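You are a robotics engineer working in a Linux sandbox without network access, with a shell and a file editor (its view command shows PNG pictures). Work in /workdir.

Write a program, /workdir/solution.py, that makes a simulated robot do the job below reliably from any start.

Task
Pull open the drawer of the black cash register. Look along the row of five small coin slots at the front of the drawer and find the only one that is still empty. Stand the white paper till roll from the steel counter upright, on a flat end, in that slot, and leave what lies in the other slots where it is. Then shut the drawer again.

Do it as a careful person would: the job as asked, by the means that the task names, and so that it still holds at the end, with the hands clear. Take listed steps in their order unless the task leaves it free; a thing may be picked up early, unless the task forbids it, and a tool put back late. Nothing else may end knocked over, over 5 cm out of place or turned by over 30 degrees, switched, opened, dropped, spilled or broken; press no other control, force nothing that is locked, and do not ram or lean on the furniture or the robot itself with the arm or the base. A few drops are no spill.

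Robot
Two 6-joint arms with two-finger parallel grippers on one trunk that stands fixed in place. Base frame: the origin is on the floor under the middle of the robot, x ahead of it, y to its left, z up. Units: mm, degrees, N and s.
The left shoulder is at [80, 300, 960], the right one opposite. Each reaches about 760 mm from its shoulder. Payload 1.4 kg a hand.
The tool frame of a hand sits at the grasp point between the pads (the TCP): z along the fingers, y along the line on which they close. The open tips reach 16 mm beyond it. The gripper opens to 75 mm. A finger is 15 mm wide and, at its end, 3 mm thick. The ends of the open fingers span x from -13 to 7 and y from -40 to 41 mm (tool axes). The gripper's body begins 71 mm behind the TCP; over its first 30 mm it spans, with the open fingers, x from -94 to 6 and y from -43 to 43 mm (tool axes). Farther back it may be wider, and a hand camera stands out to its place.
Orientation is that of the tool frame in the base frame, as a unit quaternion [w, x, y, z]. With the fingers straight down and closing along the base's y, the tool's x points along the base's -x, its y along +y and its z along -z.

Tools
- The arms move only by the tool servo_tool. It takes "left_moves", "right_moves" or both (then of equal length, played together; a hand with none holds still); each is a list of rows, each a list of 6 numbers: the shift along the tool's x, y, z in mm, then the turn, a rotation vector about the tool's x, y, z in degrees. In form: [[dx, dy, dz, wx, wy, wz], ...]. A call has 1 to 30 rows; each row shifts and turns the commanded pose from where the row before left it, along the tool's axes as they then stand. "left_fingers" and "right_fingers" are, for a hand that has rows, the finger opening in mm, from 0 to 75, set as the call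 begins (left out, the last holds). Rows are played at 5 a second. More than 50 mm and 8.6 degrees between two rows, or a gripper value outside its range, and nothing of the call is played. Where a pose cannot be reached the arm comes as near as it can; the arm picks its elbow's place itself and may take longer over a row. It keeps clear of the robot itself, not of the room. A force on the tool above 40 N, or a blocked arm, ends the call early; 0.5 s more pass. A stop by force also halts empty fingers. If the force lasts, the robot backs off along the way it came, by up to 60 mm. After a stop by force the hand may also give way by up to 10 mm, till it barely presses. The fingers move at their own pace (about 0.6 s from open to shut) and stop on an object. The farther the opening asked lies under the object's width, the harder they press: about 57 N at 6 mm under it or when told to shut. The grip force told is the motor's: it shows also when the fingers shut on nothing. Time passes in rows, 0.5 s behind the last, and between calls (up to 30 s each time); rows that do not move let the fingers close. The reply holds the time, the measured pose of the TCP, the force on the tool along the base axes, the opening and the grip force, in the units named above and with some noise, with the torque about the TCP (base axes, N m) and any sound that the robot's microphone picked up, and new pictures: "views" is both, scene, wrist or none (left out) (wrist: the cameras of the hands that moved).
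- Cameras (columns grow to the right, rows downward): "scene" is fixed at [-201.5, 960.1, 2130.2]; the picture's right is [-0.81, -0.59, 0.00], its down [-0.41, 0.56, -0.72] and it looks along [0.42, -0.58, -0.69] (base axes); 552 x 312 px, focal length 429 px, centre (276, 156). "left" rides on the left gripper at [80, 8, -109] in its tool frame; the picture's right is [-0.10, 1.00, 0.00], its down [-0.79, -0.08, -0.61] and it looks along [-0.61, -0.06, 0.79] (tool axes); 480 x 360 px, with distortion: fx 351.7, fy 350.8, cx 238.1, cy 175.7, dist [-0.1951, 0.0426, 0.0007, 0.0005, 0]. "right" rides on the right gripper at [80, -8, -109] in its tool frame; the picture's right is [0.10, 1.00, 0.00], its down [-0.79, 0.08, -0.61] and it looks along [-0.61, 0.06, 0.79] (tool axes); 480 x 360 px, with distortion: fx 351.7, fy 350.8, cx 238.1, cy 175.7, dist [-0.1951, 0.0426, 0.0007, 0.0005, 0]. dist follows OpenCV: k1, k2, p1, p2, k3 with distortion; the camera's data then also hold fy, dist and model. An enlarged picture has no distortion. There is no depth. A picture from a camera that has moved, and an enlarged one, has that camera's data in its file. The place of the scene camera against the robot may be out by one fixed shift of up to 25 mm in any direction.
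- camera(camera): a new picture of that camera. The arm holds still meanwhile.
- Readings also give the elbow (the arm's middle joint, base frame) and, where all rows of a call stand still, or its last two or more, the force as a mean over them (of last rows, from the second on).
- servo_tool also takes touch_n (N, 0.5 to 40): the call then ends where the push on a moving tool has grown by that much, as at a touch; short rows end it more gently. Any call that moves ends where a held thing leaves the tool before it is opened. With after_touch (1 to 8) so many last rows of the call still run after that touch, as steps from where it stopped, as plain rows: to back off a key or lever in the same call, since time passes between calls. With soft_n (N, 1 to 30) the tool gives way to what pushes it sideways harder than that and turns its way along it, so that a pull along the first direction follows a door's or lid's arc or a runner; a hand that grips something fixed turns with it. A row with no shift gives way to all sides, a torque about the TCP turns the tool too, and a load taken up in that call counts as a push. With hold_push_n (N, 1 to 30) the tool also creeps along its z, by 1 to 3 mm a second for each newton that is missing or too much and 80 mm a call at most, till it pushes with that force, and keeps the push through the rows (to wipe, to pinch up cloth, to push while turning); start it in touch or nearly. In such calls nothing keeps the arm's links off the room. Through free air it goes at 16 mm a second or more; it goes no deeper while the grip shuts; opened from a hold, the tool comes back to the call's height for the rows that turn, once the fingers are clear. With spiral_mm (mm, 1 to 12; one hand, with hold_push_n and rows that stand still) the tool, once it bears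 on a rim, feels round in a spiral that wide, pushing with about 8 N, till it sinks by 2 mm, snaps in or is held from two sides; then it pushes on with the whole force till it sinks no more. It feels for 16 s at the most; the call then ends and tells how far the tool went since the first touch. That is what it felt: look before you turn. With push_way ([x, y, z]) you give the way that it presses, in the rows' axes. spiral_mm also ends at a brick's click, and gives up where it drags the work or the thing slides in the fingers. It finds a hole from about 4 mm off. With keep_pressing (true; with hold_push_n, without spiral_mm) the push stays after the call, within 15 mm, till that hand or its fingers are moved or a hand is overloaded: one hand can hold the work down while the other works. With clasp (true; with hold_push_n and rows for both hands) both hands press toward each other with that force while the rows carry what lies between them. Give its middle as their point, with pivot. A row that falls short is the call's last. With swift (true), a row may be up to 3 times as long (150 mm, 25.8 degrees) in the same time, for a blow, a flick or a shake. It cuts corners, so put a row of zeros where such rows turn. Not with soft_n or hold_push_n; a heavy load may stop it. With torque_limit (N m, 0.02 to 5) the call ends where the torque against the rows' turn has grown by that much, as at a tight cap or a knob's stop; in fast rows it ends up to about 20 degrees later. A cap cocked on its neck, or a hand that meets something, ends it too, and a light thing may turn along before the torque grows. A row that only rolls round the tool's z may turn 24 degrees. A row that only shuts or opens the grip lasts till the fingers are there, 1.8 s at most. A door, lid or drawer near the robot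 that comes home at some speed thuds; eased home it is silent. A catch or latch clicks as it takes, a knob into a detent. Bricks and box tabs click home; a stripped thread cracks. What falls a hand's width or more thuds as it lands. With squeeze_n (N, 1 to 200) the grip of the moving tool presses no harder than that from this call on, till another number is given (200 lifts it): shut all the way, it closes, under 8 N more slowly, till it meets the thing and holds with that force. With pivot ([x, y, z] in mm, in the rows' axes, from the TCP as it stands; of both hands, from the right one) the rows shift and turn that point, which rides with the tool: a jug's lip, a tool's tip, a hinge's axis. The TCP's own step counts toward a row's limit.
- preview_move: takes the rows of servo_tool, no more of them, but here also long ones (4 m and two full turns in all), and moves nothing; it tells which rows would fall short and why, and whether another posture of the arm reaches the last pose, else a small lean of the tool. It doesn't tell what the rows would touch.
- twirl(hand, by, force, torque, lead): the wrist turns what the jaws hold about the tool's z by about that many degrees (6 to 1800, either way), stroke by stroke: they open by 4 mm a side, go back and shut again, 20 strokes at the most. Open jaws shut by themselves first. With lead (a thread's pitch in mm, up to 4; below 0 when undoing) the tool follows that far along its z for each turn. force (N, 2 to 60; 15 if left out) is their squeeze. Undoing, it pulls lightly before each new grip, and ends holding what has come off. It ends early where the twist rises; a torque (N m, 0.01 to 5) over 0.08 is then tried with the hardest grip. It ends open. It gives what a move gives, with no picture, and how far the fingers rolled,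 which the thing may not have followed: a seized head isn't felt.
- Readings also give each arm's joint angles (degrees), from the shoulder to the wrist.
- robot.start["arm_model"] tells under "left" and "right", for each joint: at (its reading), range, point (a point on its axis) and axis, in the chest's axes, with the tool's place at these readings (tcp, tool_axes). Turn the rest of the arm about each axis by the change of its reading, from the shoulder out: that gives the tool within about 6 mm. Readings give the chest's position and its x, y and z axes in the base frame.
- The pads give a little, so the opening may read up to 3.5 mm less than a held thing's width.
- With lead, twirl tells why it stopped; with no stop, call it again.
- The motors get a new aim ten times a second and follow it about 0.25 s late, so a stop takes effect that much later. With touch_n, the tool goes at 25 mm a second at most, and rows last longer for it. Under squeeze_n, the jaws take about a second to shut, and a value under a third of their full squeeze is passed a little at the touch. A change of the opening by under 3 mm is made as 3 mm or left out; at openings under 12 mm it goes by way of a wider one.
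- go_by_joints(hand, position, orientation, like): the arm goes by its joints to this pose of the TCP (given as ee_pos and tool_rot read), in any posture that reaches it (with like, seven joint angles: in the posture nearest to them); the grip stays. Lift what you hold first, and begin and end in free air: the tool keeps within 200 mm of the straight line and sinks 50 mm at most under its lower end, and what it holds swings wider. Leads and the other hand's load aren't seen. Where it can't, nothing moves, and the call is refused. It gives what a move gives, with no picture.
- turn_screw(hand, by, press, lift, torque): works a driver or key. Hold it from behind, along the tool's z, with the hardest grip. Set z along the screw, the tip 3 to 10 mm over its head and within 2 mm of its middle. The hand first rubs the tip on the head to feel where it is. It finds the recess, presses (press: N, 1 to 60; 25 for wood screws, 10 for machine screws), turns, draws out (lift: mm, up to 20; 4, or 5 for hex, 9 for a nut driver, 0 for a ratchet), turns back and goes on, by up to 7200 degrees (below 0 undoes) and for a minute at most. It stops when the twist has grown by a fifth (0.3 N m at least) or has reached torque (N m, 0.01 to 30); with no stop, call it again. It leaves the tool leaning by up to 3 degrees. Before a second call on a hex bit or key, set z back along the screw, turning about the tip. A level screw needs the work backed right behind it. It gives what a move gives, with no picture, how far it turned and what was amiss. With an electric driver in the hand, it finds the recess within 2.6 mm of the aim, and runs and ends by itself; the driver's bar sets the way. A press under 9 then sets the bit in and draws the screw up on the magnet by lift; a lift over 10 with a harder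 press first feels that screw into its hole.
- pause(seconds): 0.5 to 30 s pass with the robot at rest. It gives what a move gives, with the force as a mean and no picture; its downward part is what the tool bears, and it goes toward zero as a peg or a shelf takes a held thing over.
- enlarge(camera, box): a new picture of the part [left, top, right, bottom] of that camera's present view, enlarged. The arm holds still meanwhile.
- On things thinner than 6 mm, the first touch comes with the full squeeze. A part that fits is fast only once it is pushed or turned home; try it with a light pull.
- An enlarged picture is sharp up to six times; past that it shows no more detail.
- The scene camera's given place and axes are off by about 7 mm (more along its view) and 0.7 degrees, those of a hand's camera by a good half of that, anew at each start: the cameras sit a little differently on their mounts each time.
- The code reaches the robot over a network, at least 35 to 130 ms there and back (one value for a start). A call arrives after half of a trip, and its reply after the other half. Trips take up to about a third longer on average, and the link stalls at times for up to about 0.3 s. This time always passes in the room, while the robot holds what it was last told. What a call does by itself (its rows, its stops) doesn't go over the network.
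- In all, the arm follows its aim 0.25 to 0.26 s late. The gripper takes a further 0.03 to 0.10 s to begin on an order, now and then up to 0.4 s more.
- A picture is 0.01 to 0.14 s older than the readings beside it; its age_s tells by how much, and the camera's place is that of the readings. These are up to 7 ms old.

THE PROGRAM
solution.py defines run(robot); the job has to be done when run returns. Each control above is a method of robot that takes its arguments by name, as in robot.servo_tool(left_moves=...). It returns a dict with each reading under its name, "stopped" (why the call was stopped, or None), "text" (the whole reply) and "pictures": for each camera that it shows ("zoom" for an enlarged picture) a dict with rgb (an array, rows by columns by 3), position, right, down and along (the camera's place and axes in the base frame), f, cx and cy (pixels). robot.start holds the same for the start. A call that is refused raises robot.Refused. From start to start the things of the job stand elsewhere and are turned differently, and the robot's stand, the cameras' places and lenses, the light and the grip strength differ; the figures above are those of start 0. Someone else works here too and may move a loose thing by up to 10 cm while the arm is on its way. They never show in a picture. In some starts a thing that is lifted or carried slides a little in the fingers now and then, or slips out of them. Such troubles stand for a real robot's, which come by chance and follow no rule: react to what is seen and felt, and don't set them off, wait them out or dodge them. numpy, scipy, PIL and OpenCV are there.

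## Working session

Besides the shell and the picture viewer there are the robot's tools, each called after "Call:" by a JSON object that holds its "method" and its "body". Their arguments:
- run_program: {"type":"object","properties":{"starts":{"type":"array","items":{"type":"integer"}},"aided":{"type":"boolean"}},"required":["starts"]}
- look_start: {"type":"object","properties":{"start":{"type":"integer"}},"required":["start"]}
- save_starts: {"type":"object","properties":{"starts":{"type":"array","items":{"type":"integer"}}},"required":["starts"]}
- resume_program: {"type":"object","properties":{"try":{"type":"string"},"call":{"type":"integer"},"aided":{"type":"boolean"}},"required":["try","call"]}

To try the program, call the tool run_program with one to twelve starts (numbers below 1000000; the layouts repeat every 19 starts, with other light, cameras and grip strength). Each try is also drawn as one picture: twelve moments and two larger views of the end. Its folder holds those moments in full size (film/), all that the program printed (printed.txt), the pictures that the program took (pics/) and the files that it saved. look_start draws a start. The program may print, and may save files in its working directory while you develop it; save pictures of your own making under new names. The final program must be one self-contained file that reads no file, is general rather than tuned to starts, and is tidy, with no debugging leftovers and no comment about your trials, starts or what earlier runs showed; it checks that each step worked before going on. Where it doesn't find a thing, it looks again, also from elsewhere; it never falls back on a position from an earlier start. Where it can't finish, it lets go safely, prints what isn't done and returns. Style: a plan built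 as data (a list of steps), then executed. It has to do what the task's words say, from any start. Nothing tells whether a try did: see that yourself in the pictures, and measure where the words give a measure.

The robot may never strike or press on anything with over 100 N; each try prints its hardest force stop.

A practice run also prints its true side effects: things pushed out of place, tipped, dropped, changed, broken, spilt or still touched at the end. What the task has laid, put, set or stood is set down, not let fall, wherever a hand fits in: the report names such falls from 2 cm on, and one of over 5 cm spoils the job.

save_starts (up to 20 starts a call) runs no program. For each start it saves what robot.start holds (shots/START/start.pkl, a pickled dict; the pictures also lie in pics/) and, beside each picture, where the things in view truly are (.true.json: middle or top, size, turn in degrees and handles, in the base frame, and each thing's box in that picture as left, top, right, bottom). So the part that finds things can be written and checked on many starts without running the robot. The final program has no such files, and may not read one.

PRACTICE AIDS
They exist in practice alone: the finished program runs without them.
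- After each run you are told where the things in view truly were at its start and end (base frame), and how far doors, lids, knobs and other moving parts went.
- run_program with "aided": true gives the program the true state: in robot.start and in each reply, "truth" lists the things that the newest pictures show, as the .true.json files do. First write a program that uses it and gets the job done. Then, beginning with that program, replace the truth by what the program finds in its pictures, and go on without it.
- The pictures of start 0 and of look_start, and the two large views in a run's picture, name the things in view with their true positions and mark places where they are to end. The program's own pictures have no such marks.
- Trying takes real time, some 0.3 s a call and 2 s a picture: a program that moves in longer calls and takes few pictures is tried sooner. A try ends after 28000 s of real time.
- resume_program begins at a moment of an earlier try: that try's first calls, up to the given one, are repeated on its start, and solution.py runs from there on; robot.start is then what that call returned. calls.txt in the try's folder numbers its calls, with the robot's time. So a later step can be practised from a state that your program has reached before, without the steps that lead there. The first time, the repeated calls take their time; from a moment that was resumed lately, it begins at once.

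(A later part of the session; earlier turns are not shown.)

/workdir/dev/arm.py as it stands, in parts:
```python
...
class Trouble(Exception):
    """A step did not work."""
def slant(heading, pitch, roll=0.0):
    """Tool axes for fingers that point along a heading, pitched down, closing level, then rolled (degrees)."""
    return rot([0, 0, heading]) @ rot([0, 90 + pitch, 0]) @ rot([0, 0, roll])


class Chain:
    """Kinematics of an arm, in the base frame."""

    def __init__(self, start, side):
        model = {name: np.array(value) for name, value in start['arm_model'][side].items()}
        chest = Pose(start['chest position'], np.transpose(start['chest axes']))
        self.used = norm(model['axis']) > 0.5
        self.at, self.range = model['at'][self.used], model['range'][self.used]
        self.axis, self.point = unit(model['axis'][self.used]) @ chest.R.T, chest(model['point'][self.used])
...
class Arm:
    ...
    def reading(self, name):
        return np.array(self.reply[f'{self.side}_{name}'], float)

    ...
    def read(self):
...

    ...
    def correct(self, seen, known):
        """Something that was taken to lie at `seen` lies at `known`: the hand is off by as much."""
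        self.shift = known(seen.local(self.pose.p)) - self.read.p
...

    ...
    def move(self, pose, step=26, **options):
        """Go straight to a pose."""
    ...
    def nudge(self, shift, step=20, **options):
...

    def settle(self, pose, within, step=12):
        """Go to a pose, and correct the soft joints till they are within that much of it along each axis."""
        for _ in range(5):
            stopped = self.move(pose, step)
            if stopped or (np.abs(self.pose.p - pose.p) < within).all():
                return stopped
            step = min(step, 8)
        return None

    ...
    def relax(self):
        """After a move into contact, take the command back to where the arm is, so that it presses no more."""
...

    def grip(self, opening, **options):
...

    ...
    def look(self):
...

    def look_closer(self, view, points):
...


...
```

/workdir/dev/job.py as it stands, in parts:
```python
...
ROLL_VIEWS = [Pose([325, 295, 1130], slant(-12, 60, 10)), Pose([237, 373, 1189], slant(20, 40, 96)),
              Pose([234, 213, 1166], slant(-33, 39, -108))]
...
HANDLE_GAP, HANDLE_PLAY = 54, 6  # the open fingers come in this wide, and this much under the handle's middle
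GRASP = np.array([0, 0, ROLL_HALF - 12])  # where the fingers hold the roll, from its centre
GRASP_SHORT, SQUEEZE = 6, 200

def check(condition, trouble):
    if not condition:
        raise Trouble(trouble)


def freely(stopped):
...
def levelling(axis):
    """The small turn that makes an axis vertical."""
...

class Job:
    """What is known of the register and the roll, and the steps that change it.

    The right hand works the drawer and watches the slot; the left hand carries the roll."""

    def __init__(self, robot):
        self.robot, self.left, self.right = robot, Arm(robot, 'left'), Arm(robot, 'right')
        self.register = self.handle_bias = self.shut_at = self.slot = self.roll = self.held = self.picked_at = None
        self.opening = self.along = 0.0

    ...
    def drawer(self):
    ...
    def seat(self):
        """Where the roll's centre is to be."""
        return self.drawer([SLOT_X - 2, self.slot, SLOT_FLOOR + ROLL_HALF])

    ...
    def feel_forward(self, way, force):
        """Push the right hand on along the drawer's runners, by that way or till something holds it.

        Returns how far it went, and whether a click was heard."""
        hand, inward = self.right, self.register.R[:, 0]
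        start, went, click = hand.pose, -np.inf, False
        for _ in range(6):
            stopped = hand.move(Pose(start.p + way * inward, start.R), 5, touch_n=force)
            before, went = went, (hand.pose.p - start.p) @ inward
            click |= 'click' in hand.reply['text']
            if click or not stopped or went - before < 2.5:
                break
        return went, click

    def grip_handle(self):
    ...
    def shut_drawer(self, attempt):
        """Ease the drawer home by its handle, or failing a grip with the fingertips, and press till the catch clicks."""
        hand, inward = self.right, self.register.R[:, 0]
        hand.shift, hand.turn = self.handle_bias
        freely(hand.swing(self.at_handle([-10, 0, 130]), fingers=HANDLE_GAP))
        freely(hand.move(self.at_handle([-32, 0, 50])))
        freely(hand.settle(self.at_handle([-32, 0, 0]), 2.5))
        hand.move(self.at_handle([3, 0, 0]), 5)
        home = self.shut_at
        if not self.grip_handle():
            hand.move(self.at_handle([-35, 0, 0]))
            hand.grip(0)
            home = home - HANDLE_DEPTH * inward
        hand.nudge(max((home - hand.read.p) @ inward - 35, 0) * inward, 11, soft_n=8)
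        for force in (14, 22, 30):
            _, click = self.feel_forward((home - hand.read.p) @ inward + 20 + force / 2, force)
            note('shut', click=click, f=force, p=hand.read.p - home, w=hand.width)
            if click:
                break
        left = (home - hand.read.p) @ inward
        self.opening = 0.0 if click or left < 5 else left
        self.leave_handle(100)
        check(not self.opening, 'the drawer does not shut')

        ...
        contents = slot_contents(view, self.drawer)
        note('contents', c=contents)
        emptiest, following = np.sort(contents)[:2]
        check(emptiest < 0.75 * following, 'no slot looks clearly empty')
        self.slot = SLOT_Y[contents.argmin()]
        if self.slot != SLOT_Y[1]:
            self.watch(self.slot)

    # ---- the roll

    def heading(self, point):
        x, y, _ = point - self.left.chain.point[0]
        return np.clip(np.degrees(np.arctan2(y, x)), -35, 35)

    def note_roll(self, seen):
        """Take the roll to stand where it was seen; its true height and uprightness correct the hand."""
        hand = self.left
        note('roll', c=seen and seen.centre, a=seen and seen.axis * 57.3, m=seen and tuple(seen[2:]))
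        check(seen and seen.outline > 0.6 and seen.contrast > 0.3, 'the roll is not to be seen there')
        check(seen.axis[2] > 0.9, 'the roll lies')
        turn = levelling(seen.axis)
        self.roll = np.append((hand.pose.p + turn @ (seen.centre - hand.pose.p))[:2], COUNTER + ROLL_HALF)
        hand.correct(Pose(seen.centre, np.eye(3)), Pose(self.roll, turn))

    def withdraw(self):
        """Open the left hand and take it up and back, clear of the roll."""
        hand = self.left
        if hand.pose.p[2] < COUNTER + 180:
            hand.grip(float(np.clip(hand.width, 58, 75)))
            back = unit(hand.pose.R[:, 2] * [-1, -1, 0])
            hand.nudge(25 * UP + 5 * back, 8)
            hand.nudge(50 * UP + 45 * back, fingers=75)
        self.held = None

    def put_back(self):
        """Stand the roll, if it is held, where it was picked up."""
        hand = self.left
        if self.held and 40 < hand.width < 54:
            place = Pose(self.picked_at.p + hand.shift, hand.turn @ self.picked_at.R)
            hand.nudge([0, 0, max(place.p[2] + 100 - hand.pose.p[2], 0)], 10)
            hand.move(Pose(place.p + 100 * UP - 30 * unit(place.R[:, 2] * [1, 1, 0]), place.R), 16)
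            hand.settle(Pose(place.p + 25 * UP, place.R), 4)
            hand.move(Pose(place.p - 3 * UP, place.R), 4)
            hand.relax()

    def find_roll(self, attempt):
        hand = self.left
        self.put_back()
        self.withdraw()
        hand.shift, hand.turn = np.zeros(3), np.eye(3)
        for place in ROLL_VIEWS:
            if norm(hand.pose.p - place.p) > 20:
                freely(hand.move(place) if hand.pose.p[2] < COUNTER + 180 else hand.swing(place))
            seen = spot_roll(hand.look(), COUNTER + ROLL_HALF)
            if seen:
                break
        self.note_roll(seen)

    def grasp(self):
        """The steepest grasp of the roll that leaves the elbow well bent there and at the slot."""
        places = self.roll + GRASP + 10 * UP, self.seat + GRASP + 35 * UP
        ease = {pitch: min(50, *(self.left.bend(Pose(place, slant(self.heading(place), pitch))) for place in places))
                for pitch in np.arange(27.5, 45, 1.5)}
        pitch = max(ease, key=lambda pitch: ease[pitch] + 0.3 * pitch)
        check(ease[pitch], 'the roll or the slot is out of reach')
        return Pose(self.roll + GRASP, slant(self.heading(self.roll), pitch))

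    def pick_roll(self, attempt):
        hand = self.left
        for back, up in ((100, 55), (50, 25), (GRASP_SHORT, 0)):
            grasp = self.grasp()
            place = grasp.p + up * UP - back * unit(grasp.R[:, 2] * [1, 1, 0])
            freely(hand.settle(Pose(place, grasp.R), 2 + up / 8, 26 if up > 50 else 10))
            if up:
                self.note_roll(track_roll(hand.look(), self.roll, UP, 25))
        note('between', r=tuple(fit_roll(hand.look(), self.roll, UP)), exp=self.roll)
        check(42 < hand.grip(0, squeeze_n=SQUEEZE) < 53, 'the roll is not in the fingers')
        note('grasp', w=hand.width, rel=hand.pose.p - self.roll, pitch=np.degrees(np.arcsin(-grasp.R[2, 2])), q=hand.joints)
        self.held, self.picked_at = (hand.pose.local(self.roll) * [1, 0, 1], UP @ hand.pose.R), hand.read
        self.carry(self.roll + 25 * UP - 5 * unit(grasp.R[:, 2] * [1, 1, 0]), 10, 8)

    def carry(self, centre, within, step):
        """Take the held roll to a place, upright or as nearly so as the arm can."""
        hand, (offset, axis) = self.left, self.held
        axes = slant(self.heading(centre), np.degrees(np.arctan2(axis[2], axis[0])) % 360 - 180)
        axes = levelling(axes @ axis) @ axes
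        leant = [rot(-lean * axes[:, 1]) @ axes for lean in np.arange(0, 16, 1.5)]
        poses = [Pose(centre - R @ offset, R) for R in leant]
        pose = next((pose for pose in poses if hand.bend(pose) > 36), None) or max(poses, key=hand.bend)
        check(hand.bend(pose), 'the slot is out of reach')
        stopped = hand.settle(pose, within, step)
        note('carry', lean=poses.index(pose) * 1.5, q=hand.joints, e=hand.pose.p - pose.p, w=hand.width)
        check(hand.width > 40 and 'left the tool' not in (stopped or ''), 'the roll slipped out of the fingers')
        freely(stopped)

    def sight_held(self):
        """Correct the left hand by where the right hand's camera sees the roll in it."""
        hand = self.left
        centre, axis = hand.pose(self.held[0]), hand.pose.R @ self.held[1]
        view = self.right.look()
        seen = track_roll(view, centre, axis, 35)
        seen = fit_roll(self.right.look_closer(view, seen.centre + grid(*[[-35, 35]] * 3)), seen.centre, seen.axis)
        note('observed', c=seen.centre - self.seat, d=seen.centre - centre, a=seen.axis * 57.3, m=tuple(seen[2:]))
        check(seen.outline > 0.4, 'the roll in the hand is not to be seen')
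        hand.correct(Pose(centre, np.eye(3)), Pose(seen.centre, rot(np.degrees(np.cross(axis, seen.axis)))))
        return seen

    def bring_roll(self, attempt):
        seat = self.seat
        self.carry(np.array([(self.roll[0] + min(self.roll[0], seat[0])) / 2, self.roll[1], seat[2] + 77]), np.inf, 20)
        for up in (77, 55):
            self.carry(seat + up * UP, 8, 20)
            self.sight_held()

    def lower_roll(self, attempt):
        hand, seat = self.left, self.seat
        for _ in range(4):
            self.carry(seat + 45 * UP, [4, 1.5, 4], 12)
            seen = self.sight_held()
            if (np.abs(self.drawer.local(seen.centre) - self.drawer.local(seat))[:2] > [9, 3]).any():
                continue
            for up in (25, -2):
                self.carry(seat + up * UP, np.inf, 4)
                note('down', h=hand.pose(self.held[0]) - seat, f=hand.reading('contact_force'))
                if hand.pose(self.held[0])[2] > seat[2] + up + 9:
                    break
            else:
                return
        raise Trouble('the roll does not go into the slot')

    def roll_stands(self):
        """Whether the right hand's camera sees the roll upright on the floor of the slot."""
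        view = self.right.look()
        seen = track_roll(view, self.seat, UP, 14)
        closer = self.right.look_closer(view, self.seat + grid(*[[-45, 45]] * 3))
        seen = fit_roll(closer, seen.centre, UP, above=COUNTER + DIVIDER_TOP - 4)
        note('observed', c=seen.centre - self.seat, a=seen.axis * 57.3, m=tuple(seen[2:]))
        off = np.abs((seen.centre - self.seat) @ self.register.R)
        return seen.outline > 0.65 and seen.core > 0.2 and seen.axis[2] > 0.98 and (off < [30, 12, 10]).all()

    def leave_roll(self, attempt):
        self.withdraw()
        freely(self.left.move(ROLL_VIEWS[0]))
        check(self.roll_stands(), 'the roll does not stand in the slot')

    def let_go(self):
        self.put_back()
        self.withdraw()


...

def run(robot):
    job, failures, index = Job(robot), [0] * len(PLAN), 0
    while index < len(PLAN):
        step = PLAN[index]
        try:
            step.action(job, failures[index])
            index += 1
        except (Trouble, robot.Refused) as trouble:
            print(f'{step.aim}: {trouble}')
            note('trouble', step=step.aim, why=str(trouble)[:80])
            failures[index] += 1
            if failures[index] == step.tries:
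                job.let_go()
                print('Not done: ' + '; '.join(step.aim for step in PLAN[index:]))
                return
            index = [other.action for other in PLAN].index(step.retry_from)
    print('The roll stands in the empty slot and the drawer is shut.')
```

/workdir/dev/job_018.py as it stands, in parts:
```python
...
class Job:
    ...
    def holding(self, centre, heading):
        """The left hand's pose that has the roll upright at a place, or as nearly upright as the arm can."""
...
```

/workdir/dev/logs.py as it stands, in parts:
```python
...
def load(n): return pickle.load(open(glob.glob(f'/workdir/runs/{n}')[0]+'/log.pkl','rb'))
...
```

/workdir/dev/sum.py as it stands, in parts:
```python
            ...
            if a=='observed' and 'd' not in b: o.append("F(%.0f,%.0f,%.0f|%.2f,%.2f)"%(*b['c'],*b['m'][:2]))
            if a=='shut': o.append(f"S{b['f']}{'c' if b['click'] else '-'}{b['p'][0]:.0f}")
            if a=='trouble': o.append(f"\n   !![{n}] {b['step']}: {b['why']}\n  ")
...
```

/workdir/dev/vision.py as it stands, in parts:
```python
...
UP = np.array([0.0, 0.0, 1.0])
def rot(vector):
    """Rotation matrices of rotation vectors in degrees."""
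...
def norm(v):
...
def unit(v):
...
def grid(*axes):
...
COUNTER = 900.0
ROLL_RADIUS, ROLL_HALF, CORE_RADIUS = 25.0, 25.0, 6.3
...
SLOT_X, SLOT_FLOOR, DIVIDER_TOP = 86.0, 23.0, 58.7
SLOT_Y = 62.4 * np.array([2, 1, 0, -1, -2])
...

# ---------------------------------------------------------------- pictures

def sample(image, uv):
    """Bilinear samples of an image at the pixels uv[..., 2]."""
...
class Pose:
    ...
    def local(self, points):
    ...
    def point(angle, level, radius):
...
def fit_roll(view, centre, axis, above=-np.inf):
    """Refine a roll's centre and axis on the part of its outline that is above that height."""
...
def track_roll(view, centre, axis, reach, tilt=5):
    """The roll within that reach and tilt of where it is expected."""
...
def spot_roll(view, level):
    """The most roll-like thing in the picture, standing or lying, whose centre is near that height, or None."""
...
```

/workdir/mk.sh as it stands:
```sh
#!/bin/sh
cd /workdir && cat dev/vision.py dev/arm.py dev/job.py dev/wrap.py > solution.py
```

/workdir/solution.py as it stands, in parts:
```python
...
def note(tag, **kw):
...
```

```bash
cd /workdir && cp dev/job.py dev/job_025.py && python3 - <<'E'
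s=open('dev/job.py').read()
a=s.index("GRASP = np.array"); b=s.index("def check(")
s=s[:a]+'''GRASP_HEIGHT = 4  # the fingers take the roll this much over its centre
HOVER = 70  # the roll crosses the drawer's walls this high over its seat

Hold = namedtuple('Hold', 'centre axis')  # where the roll sits in the hand (tool axes)
Entry = namedtuple('Entry', 'cost heading lean gap')  # a way into the slot; the walls stop it `gap` over the floor


'''+s[b:]
s=s.replace('''class Job:
''','''def holding(hold, centre, heading, lean=0.0):
    """The pose of a hand that has the roll at that place, upright but for a lean."""
    axes = slant(heading, np.degrees(np.arctan2(-hold.axis[2], -hold.axis[0])))
    axes = rot(-lean * axes[:, 1]) @ levelling(axes @ hold.axis) @ axes
    return Pose(centre - axes @ hold.centre, axes)


def best_hold(pitch, lift=0.0):
    """The hold of fingers pitched that much, which take the roll higher up by `lift`."""
    return Hold(*np.array([[2, 0, -GRASP_HEIGHT - lift], UP]) @ slant(0, pitch))


def cheapest(options, extra):
    """Of options that begin with their cost, the cheapest once a cost that is slow to find is added."""
    best, least = None, np.inf
    for option in sorted(options, key=lambda option: option[0]):
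        if option[0] >= least:
            break
        cost = option[0] + extra(option)
        if cost < least:
            best, least = option, cost
    return best, least


class Job:
''')
s=s.replace("self.roll = self.held = self.picked_at = None","self.roll = self.held = self.picked_at = None")
s=s.replace("SLOT_X - 2, self.slot","SLOT_X + 5, self.slot")
s=s.replace('''        start, went, click = hand.pose, -np.inf, False
        for _ in range(6):
            stopped = hand.move(Pose(start.p + way * inward, start.R), 5, touch_n=force)
            before, went = went, (hand.pose.p - start.p) @ inward
            click |= 'click' in hand.reply['text']
            if click or not stopped or went - before < 2.5:
                break
        return went, click
''','''        start, went, stuck = hand.pose, -np.inf, 0
        for _ in range(10):
            stopped = hand.move(Pose(start.p + way * inward, start.R), 5, touch_n=force + 4 * stuck)
            before, went = went, (hand.pose.p - start.p) @ inward
            stuck = stuck + 1 if went - before < 2.5 else 0
            if 'click' in hand.reply['text']:
                return True
            if not stopped or stuck == 2:
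                break
        return False
''').replace('''        Returns how far it went, and whether a click was heard."""''','''        The joints' friction can feel like a touch, so a stop counts only when repeated. Returns whether it clicked."""''')
s=s.replace("_, click = self.feel_forward","click = self.feel_forward")
a=s.index("    # ---- the roll"); b=s.index("def run(robot)")
s=s[:a]+'''    # ---- the roll

    def overlap(self, pose, opening):
        """How much higher a hand at that pose has to be to clear the counter and the drawer's walls."""
        x, y, z = self.drawer.local(pose(underside(opening))).T[:, :, None]
        within = (x > WALLS[:, 0] - 2) & (x < WALLS[:, 1] + 2) & (y > WALLS[:, 2] - 2) & (y < WALLS[:, 3] + 2)
        return max((np.where(within, WALLS[:, 4], 8) - z).max(), 0)

    def strain(self, pose, up):
        """A cost for how far the left arm has to stretch to be that high over a pose."""
        bend = self.left.bend(Pose(pose.p + up * UP, pose.R))
        return 0.5 * max(50 - bend, 0) if bend else np.inf

    def entry(self, hold, leans, near):
        """The heading that lets the roll sink deepest and most upright into the slot, within reach; or None."""
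        options = []
        for heading, lean in grid(np.arange(-80, 1, 10), leans):
            gap = self.overlap(holding(hold, self.seat, heading, lean), 2 * ROLL_RADIUS)
            options.append(Entry(gap + 1.5 * lean + 0.08 * abs(heading - near), heading, lean, gap))
        best, cost = cheapest([option for option in options if option.gap < 28],
                              lambda option: self.strain(holding(hold, self.seat, option.heading, option.lean), HOVER))
        return best and best._replace(cost=cost)

    def grasp(self, entries):
        """The hold and the hand's pose that take the roll deeply and suit one of these entries; or None."""
        x, y, _ = self.roll - self.left.chain.point[0]
        outward, options = np.degrees(np.arctan2(y, x)), []
        for pitch, entry in entries.items():
            for turn in (0, -15, 15, -30, -45):
                lift = self.overlap(holding(best_hold(pitch), self.roll, outward + turn), 85)
                hold = best_hold(pitch, lift)
                cost = entry.cost + 2 * lift + 0.1 * abs(turn) + 0.1 * abs(pitch - 44)
                options += [(cost, hold, holding(hold, self.roll, outward + turn))] * int(lift < 19)
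        best, _ = cheapest(options, lambda option: self.strain(option[2], 25))
        return best and best[1:]

    def note_roll(self, seen):
        """Take the roll to stand where it was seen; its true height and uprightness correct the hand."""
        hand = self.left
        note('roll', c=seen and seen.centre, a=seen and seen.axis * 57.3, m=seen and tuple(seen[2:]))
        check(seen and seen.outline > 0.6 and seen.contrast > 0.25, 'the roll is not to be seen there')
        check(seen.axis[2] > 0.9, 'the roll lies')
        turn = levelling(seen.axis)
        self.roll = np.append((hand.pose.p + turn @ (seen.centre - hand.pose.p))[:2], COUNTER + ROLL_HALF)
        hand.correct(Pose(seen.centre, np.eye(3)), Pose(self.roll, turn))
        check(abs(self.drawer.local(self.roll)[1]) > DRAWER_HALF, 'the roll is in the drawer, out of the fingers\\' way')

    def withdraw(self):
        """Open the left hand and take it up and back, clear of the roll."""
        hand = self.left
        if hand.pose.p[2] < COUNTER + 180:
            hand.relax()
            hand.grip(float(np.clip(hand.width, 59, 75)))
            back = unit(hand.pose.R[:, 2] * [-1, -1, 0])
            hand.nudge(35 * UP + 10 * back, 8)
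            hand.nudge(50 * UP + 40 * back)
        self.held = None

    def let_go(self):
        """Stand the roll, if it is still held, where it was picked up, and take the hand away."""
        hand = self.left
        if self.held and 40 < hand.width < 54:
            place = Pose(self.picked_at.p + hand.shift, hand.turn @ self.picked_at.R)
            hand.nudge([0, 0, max(place.p[2] + 100 - hand.pose.p[2], 0)], 10)
            hand.move(Pose(place.p + 100 * UP - 30 * unit(place.R[:, 2] * [1, 1, 0]), place.R), 16)
            hand.settle(Pose(place.p + 25 * UP, place.R), 4)
            hand.move(Pose(place.p - 2 * UP, place.R), 4)
        self.withdraw()
        hand.shift, hand.turn = np.zeros(3), np.eye(3)

    def find_roll(self, attempt):
        hand = self.left
        self.let_go()
        for place in ROLL_VIEWS:
            if norm(hand.pose.p - place.p) > 20:
                freely((hand.move if hand.pose.p[2] < COUNTER + 200 else hand.swing)(place, fingers=75))
            seen = spot_roll(hand.look(), COUNTER + ROLL_HALF)
            if seen:
                break
        self.note_roll(seen)

    def pick_roll(self, attempt):
        """Come at the roll in stages, over its height, and look again at each, in case it has been moved."""
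        hand = self.left
        entries = {pitch: self.entry(best_hold(pitch), (0, 6, 12), -50) for pitch in range(28, 53, 4)}
        entries = {pitch: entry for pitch, entry in entries.items() if entry}
        check(entries, 'the slot is out of reach')
        for back, up in ((100, 60), (45, 36), (0, 0)):
            grasp = self.grasp(entries)
            check(grasp or up > 50, 'the roll is out of reach')
            hold, pose = grasp or (None, holding(best_hold(30), self.roll, 0))
            place = pose.p + up * UP - back * unit(pose.R[:, 2] * [1, 1, 0])
            freely(hand.settle(Pose(place, pose.R), 2 + up / 10, 26 if up > 50 else 10, fingers=75))
            if up:
                self.note_roll(track_roll(hand.look(), self.roll, UP, 25))
        check(42 < hand.grip(0) < 53, 'the roll is not in the fingers')
        note('grasp', w=hand.width, rel=hand.pose.p - self.roll, pitch=np.degrees(np.arcsin(-pose.R[2, 2])), q=hand.joints, e=entries)
        self.held, self.picked_at = Hold(hand.pose.local(self.roll) * [1, 0, 1], UP @ hand.pose.R), hand.read
        self.carry(Pose(pose.p + 25 * UP - 5 * unit(pose.R[:, 2] * [1, 1, 0]), pose.R), 8)

    def carry(self, pose, step, within=np.inf):
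        hand = self.left
        stopped = hand.settle(pose, within, step)
        note('carry', q=hand.joints, e=hand.pose.p - pose.p, w=hand.width)
        check(hand.width > 40 and 'left the tool' not in (stopped or ''), 'the roll slipped out of the fingers')
        freely(stopped)

    def next_entry(self, near):
        entry = self.entry(self.held, np.arange(0, 17, 4), near)
        note('entry', e=entry)
        check(entry, 'the slot is out of reach')
        return entry

    def sight_held(self):
        """Correct the left hand, and the roll's lean in it, by where the right hand's camera sees the roll."""
        hand = self.left
        centre, axis = hand.pose(self.held.centre), hand.pose.R @ self.held.axis
        view = self.right.look()
        seen = track_roll(view, centre, axis, 35, 15)
        seen = fit_roll(self.right.look_closer(view, seen.centre + grid(*[[-35, 35]] * 3)), seen.centre, seen.axis)
        note('observed', c=seen.centre - self.seat, d=seen.centre - centre, a=seen.axis * 57.3, m=tuple(seen[2:]))
        check(seen.outline > 0.4, 'the roll in the hand is not to be seen')
        hand.shift = hand.shift + seen.centre - centre
        self.held = self.held._replace(axis=seen.axis @ hand.pose.R)
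        return seen

    def bring_roll(self, attempt):
        """Carry the roll low over the counter to the drawer's side, then up and across to the slot."""
        x, y, _ = self.drawer.local(self.roll)
        seat_x, _, seat_z = self.drawer.local(self.seat)
        entry = self.next_entry(-50)
        self.heading = entry.heading
        for place, turned in (([min(x, seat_x + 50), min(y, DRAWER_HALF + 70), ROLL_HALF + 35], 0.6),
                              ([seat_x + 15, DRAWER_HALF + 40, seat_z + HOVER], 1)):
            self.carry(holding(self.held, self.drawer(place), turned * entry.heading, entry.lean), 20)
        self.carry(holding(self.held, self.seat + HOVER * UP, entry.heading, entry.lean), 20, 8)
        self.sight_held()

    def stand_roll(self, attempt):
        """Line the roll up just over the slot, lower it till it rests, and let go."""
        hand, seat = self.left, self.seat
        for _ in range(5):
            _, self.heading, lean, gap = self.next_entry(self.heading)
            self.carry(holding(self.held, seat + 47 * UP, self.heading, lean), 12, [3, 1.5, 4])
            seen = self.sight_held()
            off = np.abs((seen.centre - seat) @ self.register.R)
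            if off[0] > 4 or off[1] > 3 or seen.axis[2] < np.cos(np.radians(lean + 5)):
                continue
            for up, most in ((max(gap, 24), 32), (max(gap - 6, -2), max(gap + 8, 18))):
                self.carry(holding(self.held, seat + up * UP, self.heading, lean), 4)
                note('down', h=hand.pose(self.held.centre) - seat, f=hand.reading('contact_force'), up=up)
                if hand.pose(self.held.centre)[2] > seat[2] + most:
                    break
            else:
                note('release', s=self.right.look() and 0)
                return self.withdraw()
        raise Trouble('the roll does not go into the slot')

    def check_roll(self, attempt):
        """With the left hand away, the right hand's camera has to see the roll upright on the floor of the slot."""
        self.let_go()
        freely(self.left.move(ROLL_VIEWS[0], fingers=75))
        view = self.right.look()
        seen = track_roll(view, self.seat, UP, 18)
        closer = self.right.look_closer(view, self.seat + grid(*[[-45, 45]] * 3))
        seen = fit_roll(closer, seen.centre, UP, above=COUNTER + DIVIDER_TOP - 4)
        note('observed', c=seen.centre - self.seat, a=seen.axis * 57.3, m=tuple(seen[2:]))
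        off = np.abs((seen.centre - self.seat) @ self.register.R)
        check(seen.outline > 0.65 and seen.core > 0.2 and seen.axis[2] > 0.98 and (off < [35, 12, 10]).all(),
              'the roll does not stand in the slot')


Step = namedtuple('Step', 'aim action tries retry_from')
PLAN = [
    Step('raise the hands', Job.raise_hands, 2, Job.raise_hands),
    Step('find the register', Job.find_register, 4, Job.find_register),
    Step('take the handle', Job.take_handle, 3, Job.find_register),
    Step('pull the drawer open', Job.pull_drawer, 3, Job.take_handle),
    Step('find the empty slot', Job.find_slot, 3, Job.find_slot),
    Step('find the roll', Job.find_roll, 3, Job.find_roll),
    Step('pick up the roll', Job.pick_roll, 8, Job.find_roll),
    Step('bring the roll over the slot', Job.bring_roll, 6, Job.check_roll),
    Step('stand the roll in the slot', Job.stand_roll, 4, Job.check_roll),
    Step('see that the roll stands', Job.check_roll, 8, Job.find_roll),
    Step('shut the drawer', Job.shut_drawer, 3, Job.shut_drawer),
]


'''+s[b:]
s=s.replace("self.opening = self.along = 0.0","self.opening = self.along = self.heading = 0.0")
open('dev/job.py','w').write(s)

v=open('dev/vision.py').read()
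v=v.replace('''

# ---------------------------------------------------------------- pictures''','''
DRAWER_HALF = 156.0
# Walls that a hand has to clear, as x from and to, y from and to, and top: handle, front, back of the slots,
# housing, sides and dividers.
WALLS = np.array([[0, 26, -87, 87, 70], [26, 39, -162, 162, 79], [131, 134, -158, 158, 65.5], [300, 700, -170, 170, 180]]
                 + [[39, 300, y - 1.5, y + 1.5, 65] for y in (-DRAWER_HALF, DRAWER_HALF)]
                 + [[39, 132, y - 1.3, y + 1.3, DIVIDER_TOP] for y in SLOT_Y[1:] + 31.2])


# ---------------------------------------------------------------- pictures''',1)
open('dev/vision.py','w').write(v)
a=open('dev/arm.py').read()
a=a.replace('''class Chain:''','''def underside(opening):
    """Points under the fingers and round the hand's camera (tool axes)."""
    z, across, side = grid(np.arange(-71, 17, 3), np.linspace(0, 1, 6), [-1, 1]).T
    y = side * (opening / 2 + across * np.interp(z, [-71, -46, -14, 16], [8, 21, 9, 2]))
    camera = [80, 8, -109] + grid(*[np.linspace(-13, 13, 6)] * 3) @ rot([0, -37.7, 0]).T
    return np.r_[np.c_[np.full(len(z), 6.6), y, z], camera]


class Chain:''')
a=a.replace('''    def settle(self, pose, within, step=12):''','''    def settle(self, pose, within, step=12, **options):''').replace('''            stopped = self.move(pose, step)
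            if stopped or (np.abs''','''            stopped = self.move(pose, step, **options)
            if stopped or (np.abs''')
open('dev/arm.py','w').write(a)
E
./mk.sh
cat > dev/plan1.py <<'E'
import sys,pickle,time
exec(open('/workdir/solution.py').read())
class R: start=pickle.load(open('/workdir/shots/0/start.pkl','rb'))
job=Job(R); L=pickle.load(open('/workdir/tmp/layouts.pkl','rb'))
for s,l in L.items():
  for slot in ([1] if len(sys.argv)<2 else eval(sys.argv[1])):
    job.register=Pose([*l['handle'][:2],900],np.eye(3)); job.opening=288; job.slot=SLOT_Y[slot]; job.roll=np.array(l['roll']); t=time.time()
    entries={p:job.entry(best_hold(p),(0,6,12),-50) for p in range(28,53,4)}; entries={p:e for p,e in entries.items() if e}; t1=time.time()-t
    g=job.grasp(entries)
    if not g: print(s,slot,l['handle'][:2],'none',list(entries)); continue
    hold,pose=g; e=job.entry(hold,np.arange(0,17,4),-50)
    print(s,slot,l['handle'][:2],l['roll'][:2],'pitch %.0f z %.0f head %.0f'%(np.degrees(np.arcsin(-pose.R[2,2])),pose.p[2]-900,np.degrees(np.arctan2(pose.R[1,2],pose.R[0,2]))),np.array(e),'bend %.0f'%job.left.bend(holding(hold,job.seat+70*UP,e.heading,e.lean)),'t %.1f %.1f'%(t1,time.time()-t-t1))
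E
python3 dev/plan1.py
```

```text
0 1 [706.0, -50.0] [551.0, 361.0] pitch 40 z 29 head 7 [  6.2 -80.    0.    3.8] bend 52 t 0.2 0.1
1 1 [656.0, -100.0] [611.0, 147.0] pitch 48 z 29 head -16 [  2.4 -80.    0.    0. ] bend 50 t 0.2 0.1
2 1 [706.0, -100.0] [518.0, 290.0] pitch 44 z 29 head -1 [  9.5 -50.    0.    9.5] bend 58 t 0.4 0.1
3 1 [706.0, -150.0] [666.0, 126.0] pitch 40 z 29 head -16 [ 11.3 -40.    0.   10.5] bend 54 t 1.0 0.1
4 1 [756.0, -50.0] [642.0, 190.0] pitch 44 z 29 head -11 [ 10.9 -40.    0.   10.1] bend 51 t 0.7 0.1
5 1 [656.0, -100.0] [526.0, 261.0] pitch 48 z 29 head -5 [  2.4 -80.    0.    0. ] bend 50 t 0.1 0.1
6 1 [706.0, -100.0] [601.0, 195.0] pitch 44 z 29 head -11 [  9.5 -50.    0.    9.5] bend 58 t 0.4 0.1
7 1 [706.0, -100.0] [622.0, 305.0] pitch 44 z 29 head 1 [  9.5 -50.    0.    9.5] bend 58 t 0.4 0.1
8 1 [706.0, -150.0] [572.0, 174.0] pitch 40 z 29 head -14 [ 11.3 -40.    0.   10.5] bend 54 t 0.9 0.1
9 1 [706.0, -100.0] [616.0, 215.0] pitch 44 z 29 head -9 [  9.5 -50.    0.    9.5] bend 58 t 0.4 0.1
10 1 [656.0, -50.0] [556.0, 355.0] pitch 48 z 29 head 6 [  2.4 -80.    0.    0. ] bend 61 t 0.1 0.1
11 1 [706.0, -100.0] [554.0, 225.0] pitch 44 z 29 head -9 [  9.5 -50.    0.    9.5] bend 58 t 0.4 0.1
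12 1 [656.0, -50.0] [467.0, 249.0] pitch 48 z 29 head -7 [  2.4 -80.    0.    0. ] bend 61 t 0.1 0.1
13 1 [656.0, -150.0] [478.0, 211.0] pitch 40 z 29 head -12 [  6.2 -80.    0.    3.8] bend 54 t 0.3 0.1
14 1 [706.0, -100.0] [569.0, 320.0] pitch 44 z 29 head 2 [  9.5 -50.    0.    9.5] bend 58 t 0.4 0.1
15 1 [706.0, -100.0] [631.0, 282.0] pitch 44 z 29 head -2 [  9.5 -50.    0.    9.5] bend 58 t 0.4 0.1
16 1 [706.0, -100.0] [640.0, 258.0] pitch 44 z 29 head -4 [  9.5 -50.    0.    9.5] bend 58 t 0.4 0.1
17 1 [756.0, -100.0] [569.0, 252.0] pitch 40 z 29 head -5 [ 12.4 -40.    0.   10.5] bend 48 t 1.2 0.1
18 1 [706.0, -100.0] [605.0, 196.0] pitch 44 z 29 head -11 [  9.5 -50.    0.    9.5] bend 58 t 0.4 0.1
```

```bash
cd /workdir && python3 dev/plan1.py "[0,2,3,4]" | egrep '^(0|1|2|3|17) '; python3 - <<'E'
s=open('/workdir/dev/sum.py').read()
s=s.replace("            if a=='shut'","            if a=='entry' and b['e'] and last!=b['e'][1:3]: last=b['e'][1:3]; o.append('E%.0f,%.0f,%.0f'%tuple(b['e'][1:]))\n            if a=='down' and b['up']<20: o.append('D%.0f>%.0f,f%.0f'%(b['up'],b['h'][2],b['f'][2]))\n            if a=='release' and truth: o.append('R%.0f,%d'%(truth['centre'][2]-948,truth['tilt']))\n            if a=='shut'")
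s=s.replace("            n+=1\n","            n+=1; truth=next((t for t in b.get('truth') or [] if 'roll' in t['name']),None)\n")
open('/workdir/dev/sum.py','w').write(s)
E
```

```text
0 0 [706.0, -50.0] [551.0, 361.0] pitch 44 z 29 head 7 [  4.2 -80.    0.    1.8] bend 52 t 0.2 0.1
0 2 [706.0, -50.0] [551.0, 361.0] pitch 36 z 29 head 7 [ 11.5 -80.    0.    8.2] bend 48 t 0.4 0.1
0 3 [706.0, -50.0] [551.0, 361.0] pitch 36 z 29 head 7 [ 14.2 -30.    0.   12.6] bend 53 t 1.3 0.1
0 4 [706.0, -50.0] [551.0, 361.0] pitch 36 z 29 head 7 [ 32.4 -30.    4.   14.2] bend 29 t 1.9 0.3
1 0 [656.0, -100.0] [611.0, 147.0] pitch 48 z 29 head -16 [  2.7 -80.    0.    0.3] bend 63 t 0.1 0.1
1 2 [656.0, -100.0] [611.0, 147.0] pitch 40 z 29 head -16 [  6.2 -80.    0.    3.8] bend 51 t 0.3 0.1
1 3 [656.0, -100.0] [611.0, 147.0] pitch 36 z 29 head -16 [ 15.  -30.    0.   12.6] bend 49 t 1.4 0.1
1 4 [656.0, -100.0] [611.0, 147.0] pitch 36 z 29 head -16 [ 38.2 -30.    8.   16.7] bend 34 t 2.3 0.3
2 0 [706.0, -100.0] [518.0, 290.0] pitch 44 z 29 head -1 [  6.5 -80.    0.    1.8] bend 45 t 0.2 0.1
2 2 [706.0, -100.0] [518.0, 290.0] pitch 36 z 29 head -1 [ 14.2 -30.    0.   12.6] bend 58 t 1.1 0.1
2 3 [706.0, -100.0] [518.0, 290.0] pitch 36 z 29 head -1 [ 27.  -30.    4.   14.2] bend 40 t 2.0 0.2
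2 4 [706.0, -100.0] [518.0, 290.0] pitch 28 z 42 head -1 [ 39.3 -80.   12.    9.4] bend 31 t 2.8 0.4
3 0 [706.0, -150.0] [666.0, 126.0] pitch 40 z 29 head -16 [  9.1 -80.    0.    3.8] bend 44 t 0.3 0.1
3 2 [706.0, -150.0] [666.0, 126.0] pitch 36 z 29 head -16 [ 23.3 -30.    4.   14.2] bend 47 t 1.7 0.2
3 3 [706.0, -150.0] [666.0, 126.0] pitch 32 z 32 head -16 [ 47.7 -20.   12.   18.5] bend 32 t 2.6 0.5
3 4 [706.0, -150.0] none []
17 0 [756.0, -100.0] [569.0, 252.0] pitch 40 z 29 head -5 [ 12.3 -60.    0.   11.5] bend 52 t 0.7 0.1
17 2 [756.0, -100.0] [569.0, 252.0] pitch 36 z 29 head -5 [ 23.1 -30.    4.   14.2] bend 47 t 1.8 0.2
17 3 [756.0, -100.0] [569.0, 252.0] pitch 32 z 32 head -5 [ 42.4 -20.   12.   18.5] bend 43 t 2.5 0.4
17 4 [756.0, -100.0] none []
```

Call:
{"method": "run_program", "body": {"starts": [100,103,104,106,114,117], "aided": true}}

```text
start 100: the program crashed; ended at 149 s after 67 calls; force stops 0; side effects: none; picture: runs/026_start100/film.png
truly, at the start (base frame, mm): cash register cash drawer middle [825.0, -100.0, 936.0], slid to 0.0 (shut 0.0, open 300.0); till roll middle [526.0, 261.0, 925.0], turned 49.0 degrees
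truly, at the end (base frame, mm): cash register cash drawer middle [825.0, -100.0, 936.0], slid to 0.0 (shut 0.0, open 300.0); till roll middle [751.0, -37.0, 948.0], turned -23.0 degrees; cash register one key middle [800.0, -75.0, 1061.0], slid to -0.0 (shut 0.0, open 2.0); cash register five key middle [823.0, -99.0, 1068.0], slid to -0.0 (shut 0.0, open 2.0); cash register cash key middle [777.0, -219.0, 1054.0], slid to -0.0 (shut 0.0, open 2.0); beer token middle [761.0, -100.0, 926.0], turned 0.0 degrees; beer token middle [761.0, 25.0, 926.0], turned 0.0 degrees; cash register void key middle [846.0, -219.0, 1076.0], slid to -0.0 (shut 0.0, open 2.0)
truly, parts that move: cash register cash drawer slides from 0 (shut) to 300 (open) mm: 0 at the start, 0 to 290.4 on the way, 0 at the end; cash register one key slides from 0 (shut) to 2 (open) mm: -0 at the start, -0 to -0 on the way, -0 at the end; cash register five key slides from 0 (shut) to 2 (open) mm: -0 at the start, -0 to -0 on the way, -0 at the end; cash register cash key slides from 0 (shut) to 2 (open) mm: -0 at the start, -0 to -0 on the way, -0 at the end; cash register void key slides from 0 (shut) to 2 (open) mm: -0 at the start, -0 to -0 on the way, -0 at the end
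The roll stands in the empty slot and the drawer is shut.
Traceback (most recent call last):
  File "solution.py", line 1049, in run
    _pickle.dump(_LOG, open('log.pkl', 'wb'))
    ~~~~~~~~~~~~^^^^^^^^^^^^^^^^^^^^^^^^^^^^^
_pickle.PicklingError: Can't pickle <class '<run_path>.Entry'>: import of module '<run_path>' failed

start 103: the program crashed; ended at 147 s after 68 calls; force stops 0; side effects: none; picture: runs/026_start103/film.png
truly, at the start (base frame, mm): cash register cash drawer middle [875.0, -150.0, 936.0], slid to 0.0 (shut 0.0, open 300.0); till roll middle [572.0, 174.0, 925.0], turned -144.0 degrees
truly, at the end (base frame, mm): cash register cash drawer middle [875.0, -150.0, 936.0], slid to -0.0 (shut 0.0, open 300.0); till roll middle [799.0, -91.0, 948.0], turned 171.0 degrees; cash register one key middle [850.0, -125.0, 1061.0], slid to -0.0 (shut 0.0, open 2.0); beer token middle [779.0, -150.0, 926.0], turned 0.0 degrees; beer token middle [779.0, -25.0, 926.0], turned 0.0 degrees; cash register five key middle [873.0, -149.0, 1068.0], slid to -0.0 (shut 0.0, open 2.0); cash register cash key middle [827.0, -269.0, 1054.0], slid to -0.0 (shut 0.0, open 2.0); cash register void key middle [896.0, -269.0, 1076.0], slid to -0.0 (shut 0.0, open 2.0)
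truly, parts that move: cash register cash drawer slides from 0 (shut) to 300 (open) mm: 0 at the start, 0 to 290.6 on the way, -0 at the end; cash register cash key slides from 0 (shut) to 2 (open) mm: -0 at the start, -0 to -0 on the way, -0 at the end; cash register one key slides from 0 (shut) to 2 (open) mm: -0 at the start, -0 to -0 on the way, -0 at the end; cash register five key slides from 0 (shut) to 2 (open) mm: -0 at the start, -0 to -0 on the way, -0 at the end; cash register void key slides from 0 (shut) to 2 (open) mm: -0 at the start, -0 to -0 on the way, -0 at the end
The roll stands in the empty slot and the drawer is shut.
Traceback (most recent call last):
  File "solution.py", line 1049, in run
    _pickle.dump(_LOG, open('log.pkl', 'wb'))
    ~~~~~~~~~~~~^^^^^^^^^^^^^^^^^^^^^^^^^^^^^
_pickle.PicklingError: Can't pickle <class '<run_path>.Entry'>: import of module '<run_path>' failed

start 104: the program crashed; ended at 84 s after 40 calls; force stops 0; side effects: till roll tipped; picture: runs/026_start104/film.png
truly, at the start (base frame, mm): cash register cash drawer middle [875.0, -100.0, 936.0], slid to 0.0 (shut 0.0, open 300.0); till roll middle [616.0, 215.0, 925.0], turned 44.0 degrees
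truly, at the end (base frame, mm): cash register cash drawer middle [590.0, -100.0, 936.0], slid to 285.5 (shut 0.0, open 300.0); till roll middle [517.0, 22.0, 953.0], turned -89.0 degrees; second cash register coin slot top [507.0, -38.0, 923.0], turned -90.0 degrees; beer token middle [490.0, -100.0, 926.0], turned 0.0 degrees; beer token middle [490.0, 25.0, 926.0], turned 0.0 degrees; beer token middle [490.0, -162.0, 926.0], turned 0.0 degrees; beer token middle [490.0, -225.0, 926.0], turned 0.0 degrees; cash register one key middle [850.0, -75.0, 1061.0], slid to -0.0 (shut 0.0, open 2.0); cash register cash key middle [827.0, -219.0, 1054.0], slid to -0.0 (shut 0.0, open 2.0); cash register five key middle [873.0, -99.0, 1068.0], slid to -0.0 (shut 0.0, open 2.0); cash register void key middle [896.0, -219.0, 1076.0], slid to -0.0 (shut 0.0, open 2.0)
truly, parts that move: cash register cash drawer slides from 0 (shut) to 300 (open) mm: 0 at the start, 0 to 285.5 on the way, 285.5 at the end; cash register cash key slides from 0 (shut) to 2 (open) mm: -0 at the start, -0 to -0 on the way, -0 at the end; cash register one key slides from 0 (shut) to 2 (open) mm: -0 at the start, -0 to -0 on the way, -0 at the end; cash register five key slides from 0 (shut) to 2 (open) mm: -0 at the start, -0 to -0 on the way, -0 at the end; cash register void key slides from 0 (shut) to 2 (open) mm: -0 at the start, -0 to -0 on the way, -0 at the end
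nd_roll
    self.let_go()
    ~~~~~~~~~~~^^
  File "solution.py", line 880, in let_go
    self.withdraw()
    ~~~~~~~~~~~~~^^
  File "solution.py", line 864, in withdraw
    hand.relax()
    ~~~~~~~~~~^^
  File "solution.py", line 548, in relax
    self.play([self.chain.forward(self.joints + self.sag)] * 2)
    ~~~~~~~~~^^^^^^^^^^^^^^^^^^^^^^^^^^^^^^^^^^^^^^^^^^^^^^^^^^
  File "solution.py", line 490, in play
    self.reply = self.robot.servo_tool(**orders, **options)
                 ~~~~~~~~~~~~~~~~~~~~~^^^^^^^^^^^^^^^^^^^^^
  File "solution.py", line 1036, in call
    r = getattr(self._r, name)(**kw)
           ~~~~~~~~~~~~^^
Refused: row 1 steps farther than a row can; nothing moved

During handling of the above exception, another exception occurred:

Traceback (most recent call last):
  File "solution.py", line 1047, in run
    _run(_Spy(robot))
    ~~~~^^^^^^^^^^^^^
  File "solution.py", line 1013, in run
    job.let_go()
    ~~~~~~~~~~^^
  File "solution.py", line 880, in let_go
    self.withdraw()
    ~~~~~~~~~~~~~^^
  File "solution.py", line 864, in withdraw
    hand.relax()
    ~~~~~~~~~~^^
  File "solution.py", line 548, in relax
    self.play([self.chain.forward(self.joints + self.sag)] * 2)
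    ~~~~~~~~~^^^^^^^^^^^^^^^^^^^^^^^^^^^^^^^^^^^^^^^^^^^^^^^^^^
  File "solution.py", line 490, in play
    self.reply = self.robot.servo_tool(**orders, **options)
                 ~~~~~~~~~~~~~~~~~~~~~^^^^^^^^^^^^^^^^^^^^^
  File "solution.py", line 1036, in call
    r = getattr(self._r, name)(**kw)
Refused: row 1 steps farther than a row can; nothing moved

During handling of the above exception, another exception occurred:

Traceback (most recent call last):
  File "solution.py", line 1049, in run
    _pickle.dump(_LOG, open('log.pkl', 'wb'))
    ~~~~~~~~~~~~^^^^^^^^^^^^^^^^^^^^^^^^^^^^^
_pickle.PicklingError: Can't pickle <class '<run_path>.Entry'>: import of module '<run_path>' failed

start 106: the program crashed; ended at 140 s after 63 calls; force stops 0; side effects: none; picture: runs/026_start106/film.png
truly, at the start (base frame, mm): cash register cash drawer middle [875.0, -100.0, 936.0], slid to 0.0 (shut 0.0, open 300.0); till roll middle [554.0, 225.0, 925.0], turned -84.0 degrees
truly, at the end (base frame, mm): cash register cash drawer middle [875.0, -100.0, 936.0], slid to -0.0 (shut 0.0, open 300.0); till roll middle [798.0, -36.0, 948.0], turned -118.0 degrees; beer token middle [769.0, -100.0, 926.0], turned 0.0 degrees; cash register one key middle [850.0, -75.0, 1061.0], slid to -0.0 (shut 0.0, open 2.0); cash register cash key middle [827.0, -219.0, 1054.0], slid to -0.0 (shut 0.0, open 2.0); cash register five key middle [873.0, -99.0, 1068.0], slid to -0.0 (shut 0.0, open 2.0); beer token middle [769.0, 25.0, 926.0], turned 0.0 degrees; cash register void key middle [896.0, -219.0, 1076.0], slid to -0.0 (shut 0.0, open 2.0)
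truly, parts that move: cash register cash drawer slides from 0 (shut) to 300 (open) mm: 0 at the start, 0 to 290.7 on the way, -0 at the end; cash register cash key slides from 0 (shut) to 2 (open) mm: -0 at the start, -0 to -0 on the way, -0 at the end; cash register one key slides from 0 (shut) to 2 (open) mm: -0 at the start, -0 to -0 on the way, -0 at the end; cash register five key slides from 0 (shut) to 2 (open) mm: -0 at the start, -0 to -0 on the way, -0 at the end; cash register void key slides from 0 (shut) to 2 (open) mm: -0 at the start, -0 to -0 on the way, -0 at the end
The roll stands in the empty slot and the drawer is shut.
Traceback (most recent call last):
  File "solution.py", line 1049, in run
    _pickle.dump(_LOG, open('log.pkl', 'wb'))
    ~~~~~~~~~~~~^^^^^^^^^^^^^^^^^^^^^^^^^^^^^
_pickle.PicklingError: Can't pickle <class '<run_path>.Entry'>: import of module '<run_path>' failed

start 114: the program crashed; ended at 146 s after 63 calls; force stops 0; side effects: none; picture: runs/026_start114/film.png
truly, at the start (base frame, mm): cash register cash drawer middle [875.0, -50.0, 936.0], slid to 0.0 (shut 0.0, open 300.0); till roll middle [551.0, 361.0, 925.0], turned 143.0 degrees
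truly, at the end (base frame, mm): cash register cash drawer middle [875.0, -50.0, 936.0], slid to -0.0 (shut 0.0, open 300.0); till roll middle [802.0, 8.0, 948.0], turned 52.0 degrees; cash register cash key middle [827.0, -169.0, 1054.0], slid to -0.0 (shut 0.0, open 2.0); beer token middle [775.0, -50.0, 926.0], turned 0.0 degrees; cash register one key middle [850.0, -25.0, 1061.0], slid to -0.0 (shut 0.0, open 2.0); cash register five key middle [873.0, -49.0, 1068.0], slid to -0.0 (shut 0.0, open 2.0); beer token middle [775.0, 75.0, 926.0], turned 0.0 degrees; cash register void key middle [896.0, -169.0, 1076.0], slid to -0.0 (shut 0.0, open 2.0)
truly, parts that move: cash register cash drawer slides from 0 (shut) to 300 (open) mm: 0 at the start, 0 to 291.2 on the way, -0 at the end; cash register cash key slides from 0 (shut) to 2 (open) mm: -0 at the start, -0 to -0 on the way, -0 at the end; cash register one key slides from 0 (shut) to 2 (open) mm: -0 at the start, -0 to -0 on the way, -0 at the end; cash register five key slides from 0 (shut) to 2 (open) mm: -0 at the start, -0 to -0 on the way, -0 at the end; cash register void key slides from 0 (shut) to 2 (open) mm: -0 at the start, -0 to -0 on the way, -0 at the end
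The roll stands in the empty slot and the drawer is shut.
Traceback (most recent call last):
  File "solution.py", line 1049, in run
    _pickle.dump(_LOG, open('log.pkl', 'wb'))
    ~~~~~~~~~~~~^^^^^^^^^^^^^^^^^^^^^^^^^^^^^
_pickle.PicklingError: Can't pickle <class '<run_path>.Entry'>: import of module '<run_path>' failed

start 117: the program crashed; ended at 198 s after 93 calls; force stops 0; side effects: none; picture: runs/026_start117/film.png
truly, at the start (base frame, mm): cash register cash drawer middle [875.0, -150.0, 936.0], slid to 0.0 (shut 0.0, open 300.0); till roll middle [666.0, 126.0, 925.0], turned -39.0 degrees
truly, at the end (base frame, mm): cash register cash drawer middle [875.0, -150.0, 936.0], slid to -0.0 (shut 0.0, open 300.0); till roll middle [799.0, -87.0, 948.0], turned -60.0 degrees; cash register one key middle [850.0, -125.0, 1061.0], slid to -0.0 (shut 0.0, open 2.0); beer token middle [805.0, -150.0, 926.0], turned 0.0 degrees; cash register five key middle [873.0, -149.0, 1068.0], slid to -0.0 (shut 0.0, open 2.0); beer token middle [805.0, -25.0, 926.0], turned 0.0 degrees; cash register cash key middle [827.0, -269.0, 1054.0], slid to -0.0 (shut 0.0, open 2.0); cash register void key middle [896.0, -269.0, 1076.0], slid to -0.0 (shut 0.0, open 2.0)
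truly, parts that move: cash register cash drawer slides from 0 (shut) to 300 (open) mm: 0 at the start, 0 to 290.9 on the way, -0 at the end; cash register cash key slides from 0 (shut) to 2 (open) mm: -0 at the start, -0 to -0 on the way, -0 at the end; cash register one key slides from 0 (shut) to 2 (open) mm: -0 at the start, -0 to -0 on the way, -0 at the end; cash register five key slides from 0 (shut) to 2 (open) mm: -0 at the start, -0 to -0 on the way, -0 at the end; cash register void key slides from 0 (shut) to 2 (open) mm: -0 at the start, -0 to -0 on the way, -0 at the end
pick up the roll: the roll is not to be seen there
pick up the roll: the roll is not to be seen there
The roll stands in the empty slot and the drawer is shut.
Traceback (most recent call last):
  File "solution.py", line 1049, in run
    _pickle.dump(_LOG, open('log.pkl', 'wb'))
    ~~~~~~~~~~~~^^^^^^^^^^^^^^^^^^^^^^^^^^^^^
_pickle.PicklingError: Can't pickle <class '<run_path>.Entry'>: import of module '<run_path>' failed
```

```bash
cd /workdir && cut -c1-330 runs/026_start104/calls.txt | tail -16; head -20 runs/026_start104/printed.txt; ls runs/026_start104/pics | tr '\n' ' '
```

```text
20 47.4 s servo_tool
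21 52.4 s servo_tool
22 53.2 s servo_tool
23 54.4 s servo_tool
24 61.5 s servo_tool
25 63.1 s servo_tool
26 63.9 s servo_tool
27 66.9 s servo_tool
28 67.7 s servo_tool
29 70.4 s servo_tool
30 72.0 s servo_tool
31 74.6 s servo_tool
32 77.1 s servo_tool
33 79.4 s servo_tool
34 82.0 s servo_tool
35 83.5 s servo_tool
bring the roll over the slot: the roll slipped out of the fingers
see that the roll stands: row 1 steps farther than a row can; nothing moved
find the roll: row 1 steps farther than a row can; nothing moved
find the roll: row 1 steps farther than a row can; nothing moved
find the roll: row 1 steps farther than a row can; nothing moved
Traceback (most recent call last):
  File "solution.py", line 1006, in run
    step.action(job, failures[index])
    ~~~~~~~~~~~^^^^^^^^^^^^^^^^^^^^^^
  File "solution.py", line 885, in find_roll
    self.let_go()
    ~~~~~~~~~~~^^
  File "solution.py", line 880, in let_go
    self.withdraw()
    ~~~~~~~~~~~~~^^
  File "solution.py", line 864, in withdraw
    hand.relax()
    ~~~~~~~~~~^^
  File "solution.py", line 548, in relax
    self.play([self.chain.forward(self.joints + self.sag)] * 2)
000_left.json 000_left.png 000_right.json 000_right.png 000_scene.json 000_scene.png 007_right.json 007_right.png 008_zoom.json 008_zoom.png 011_right.json 011_right.png 012_zoom.json 012_zoom.png 030_right.json 030_right.png 031_left.json 031_left.png 035_left.json 035_left.png 038_left.json 038_left.png 
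```

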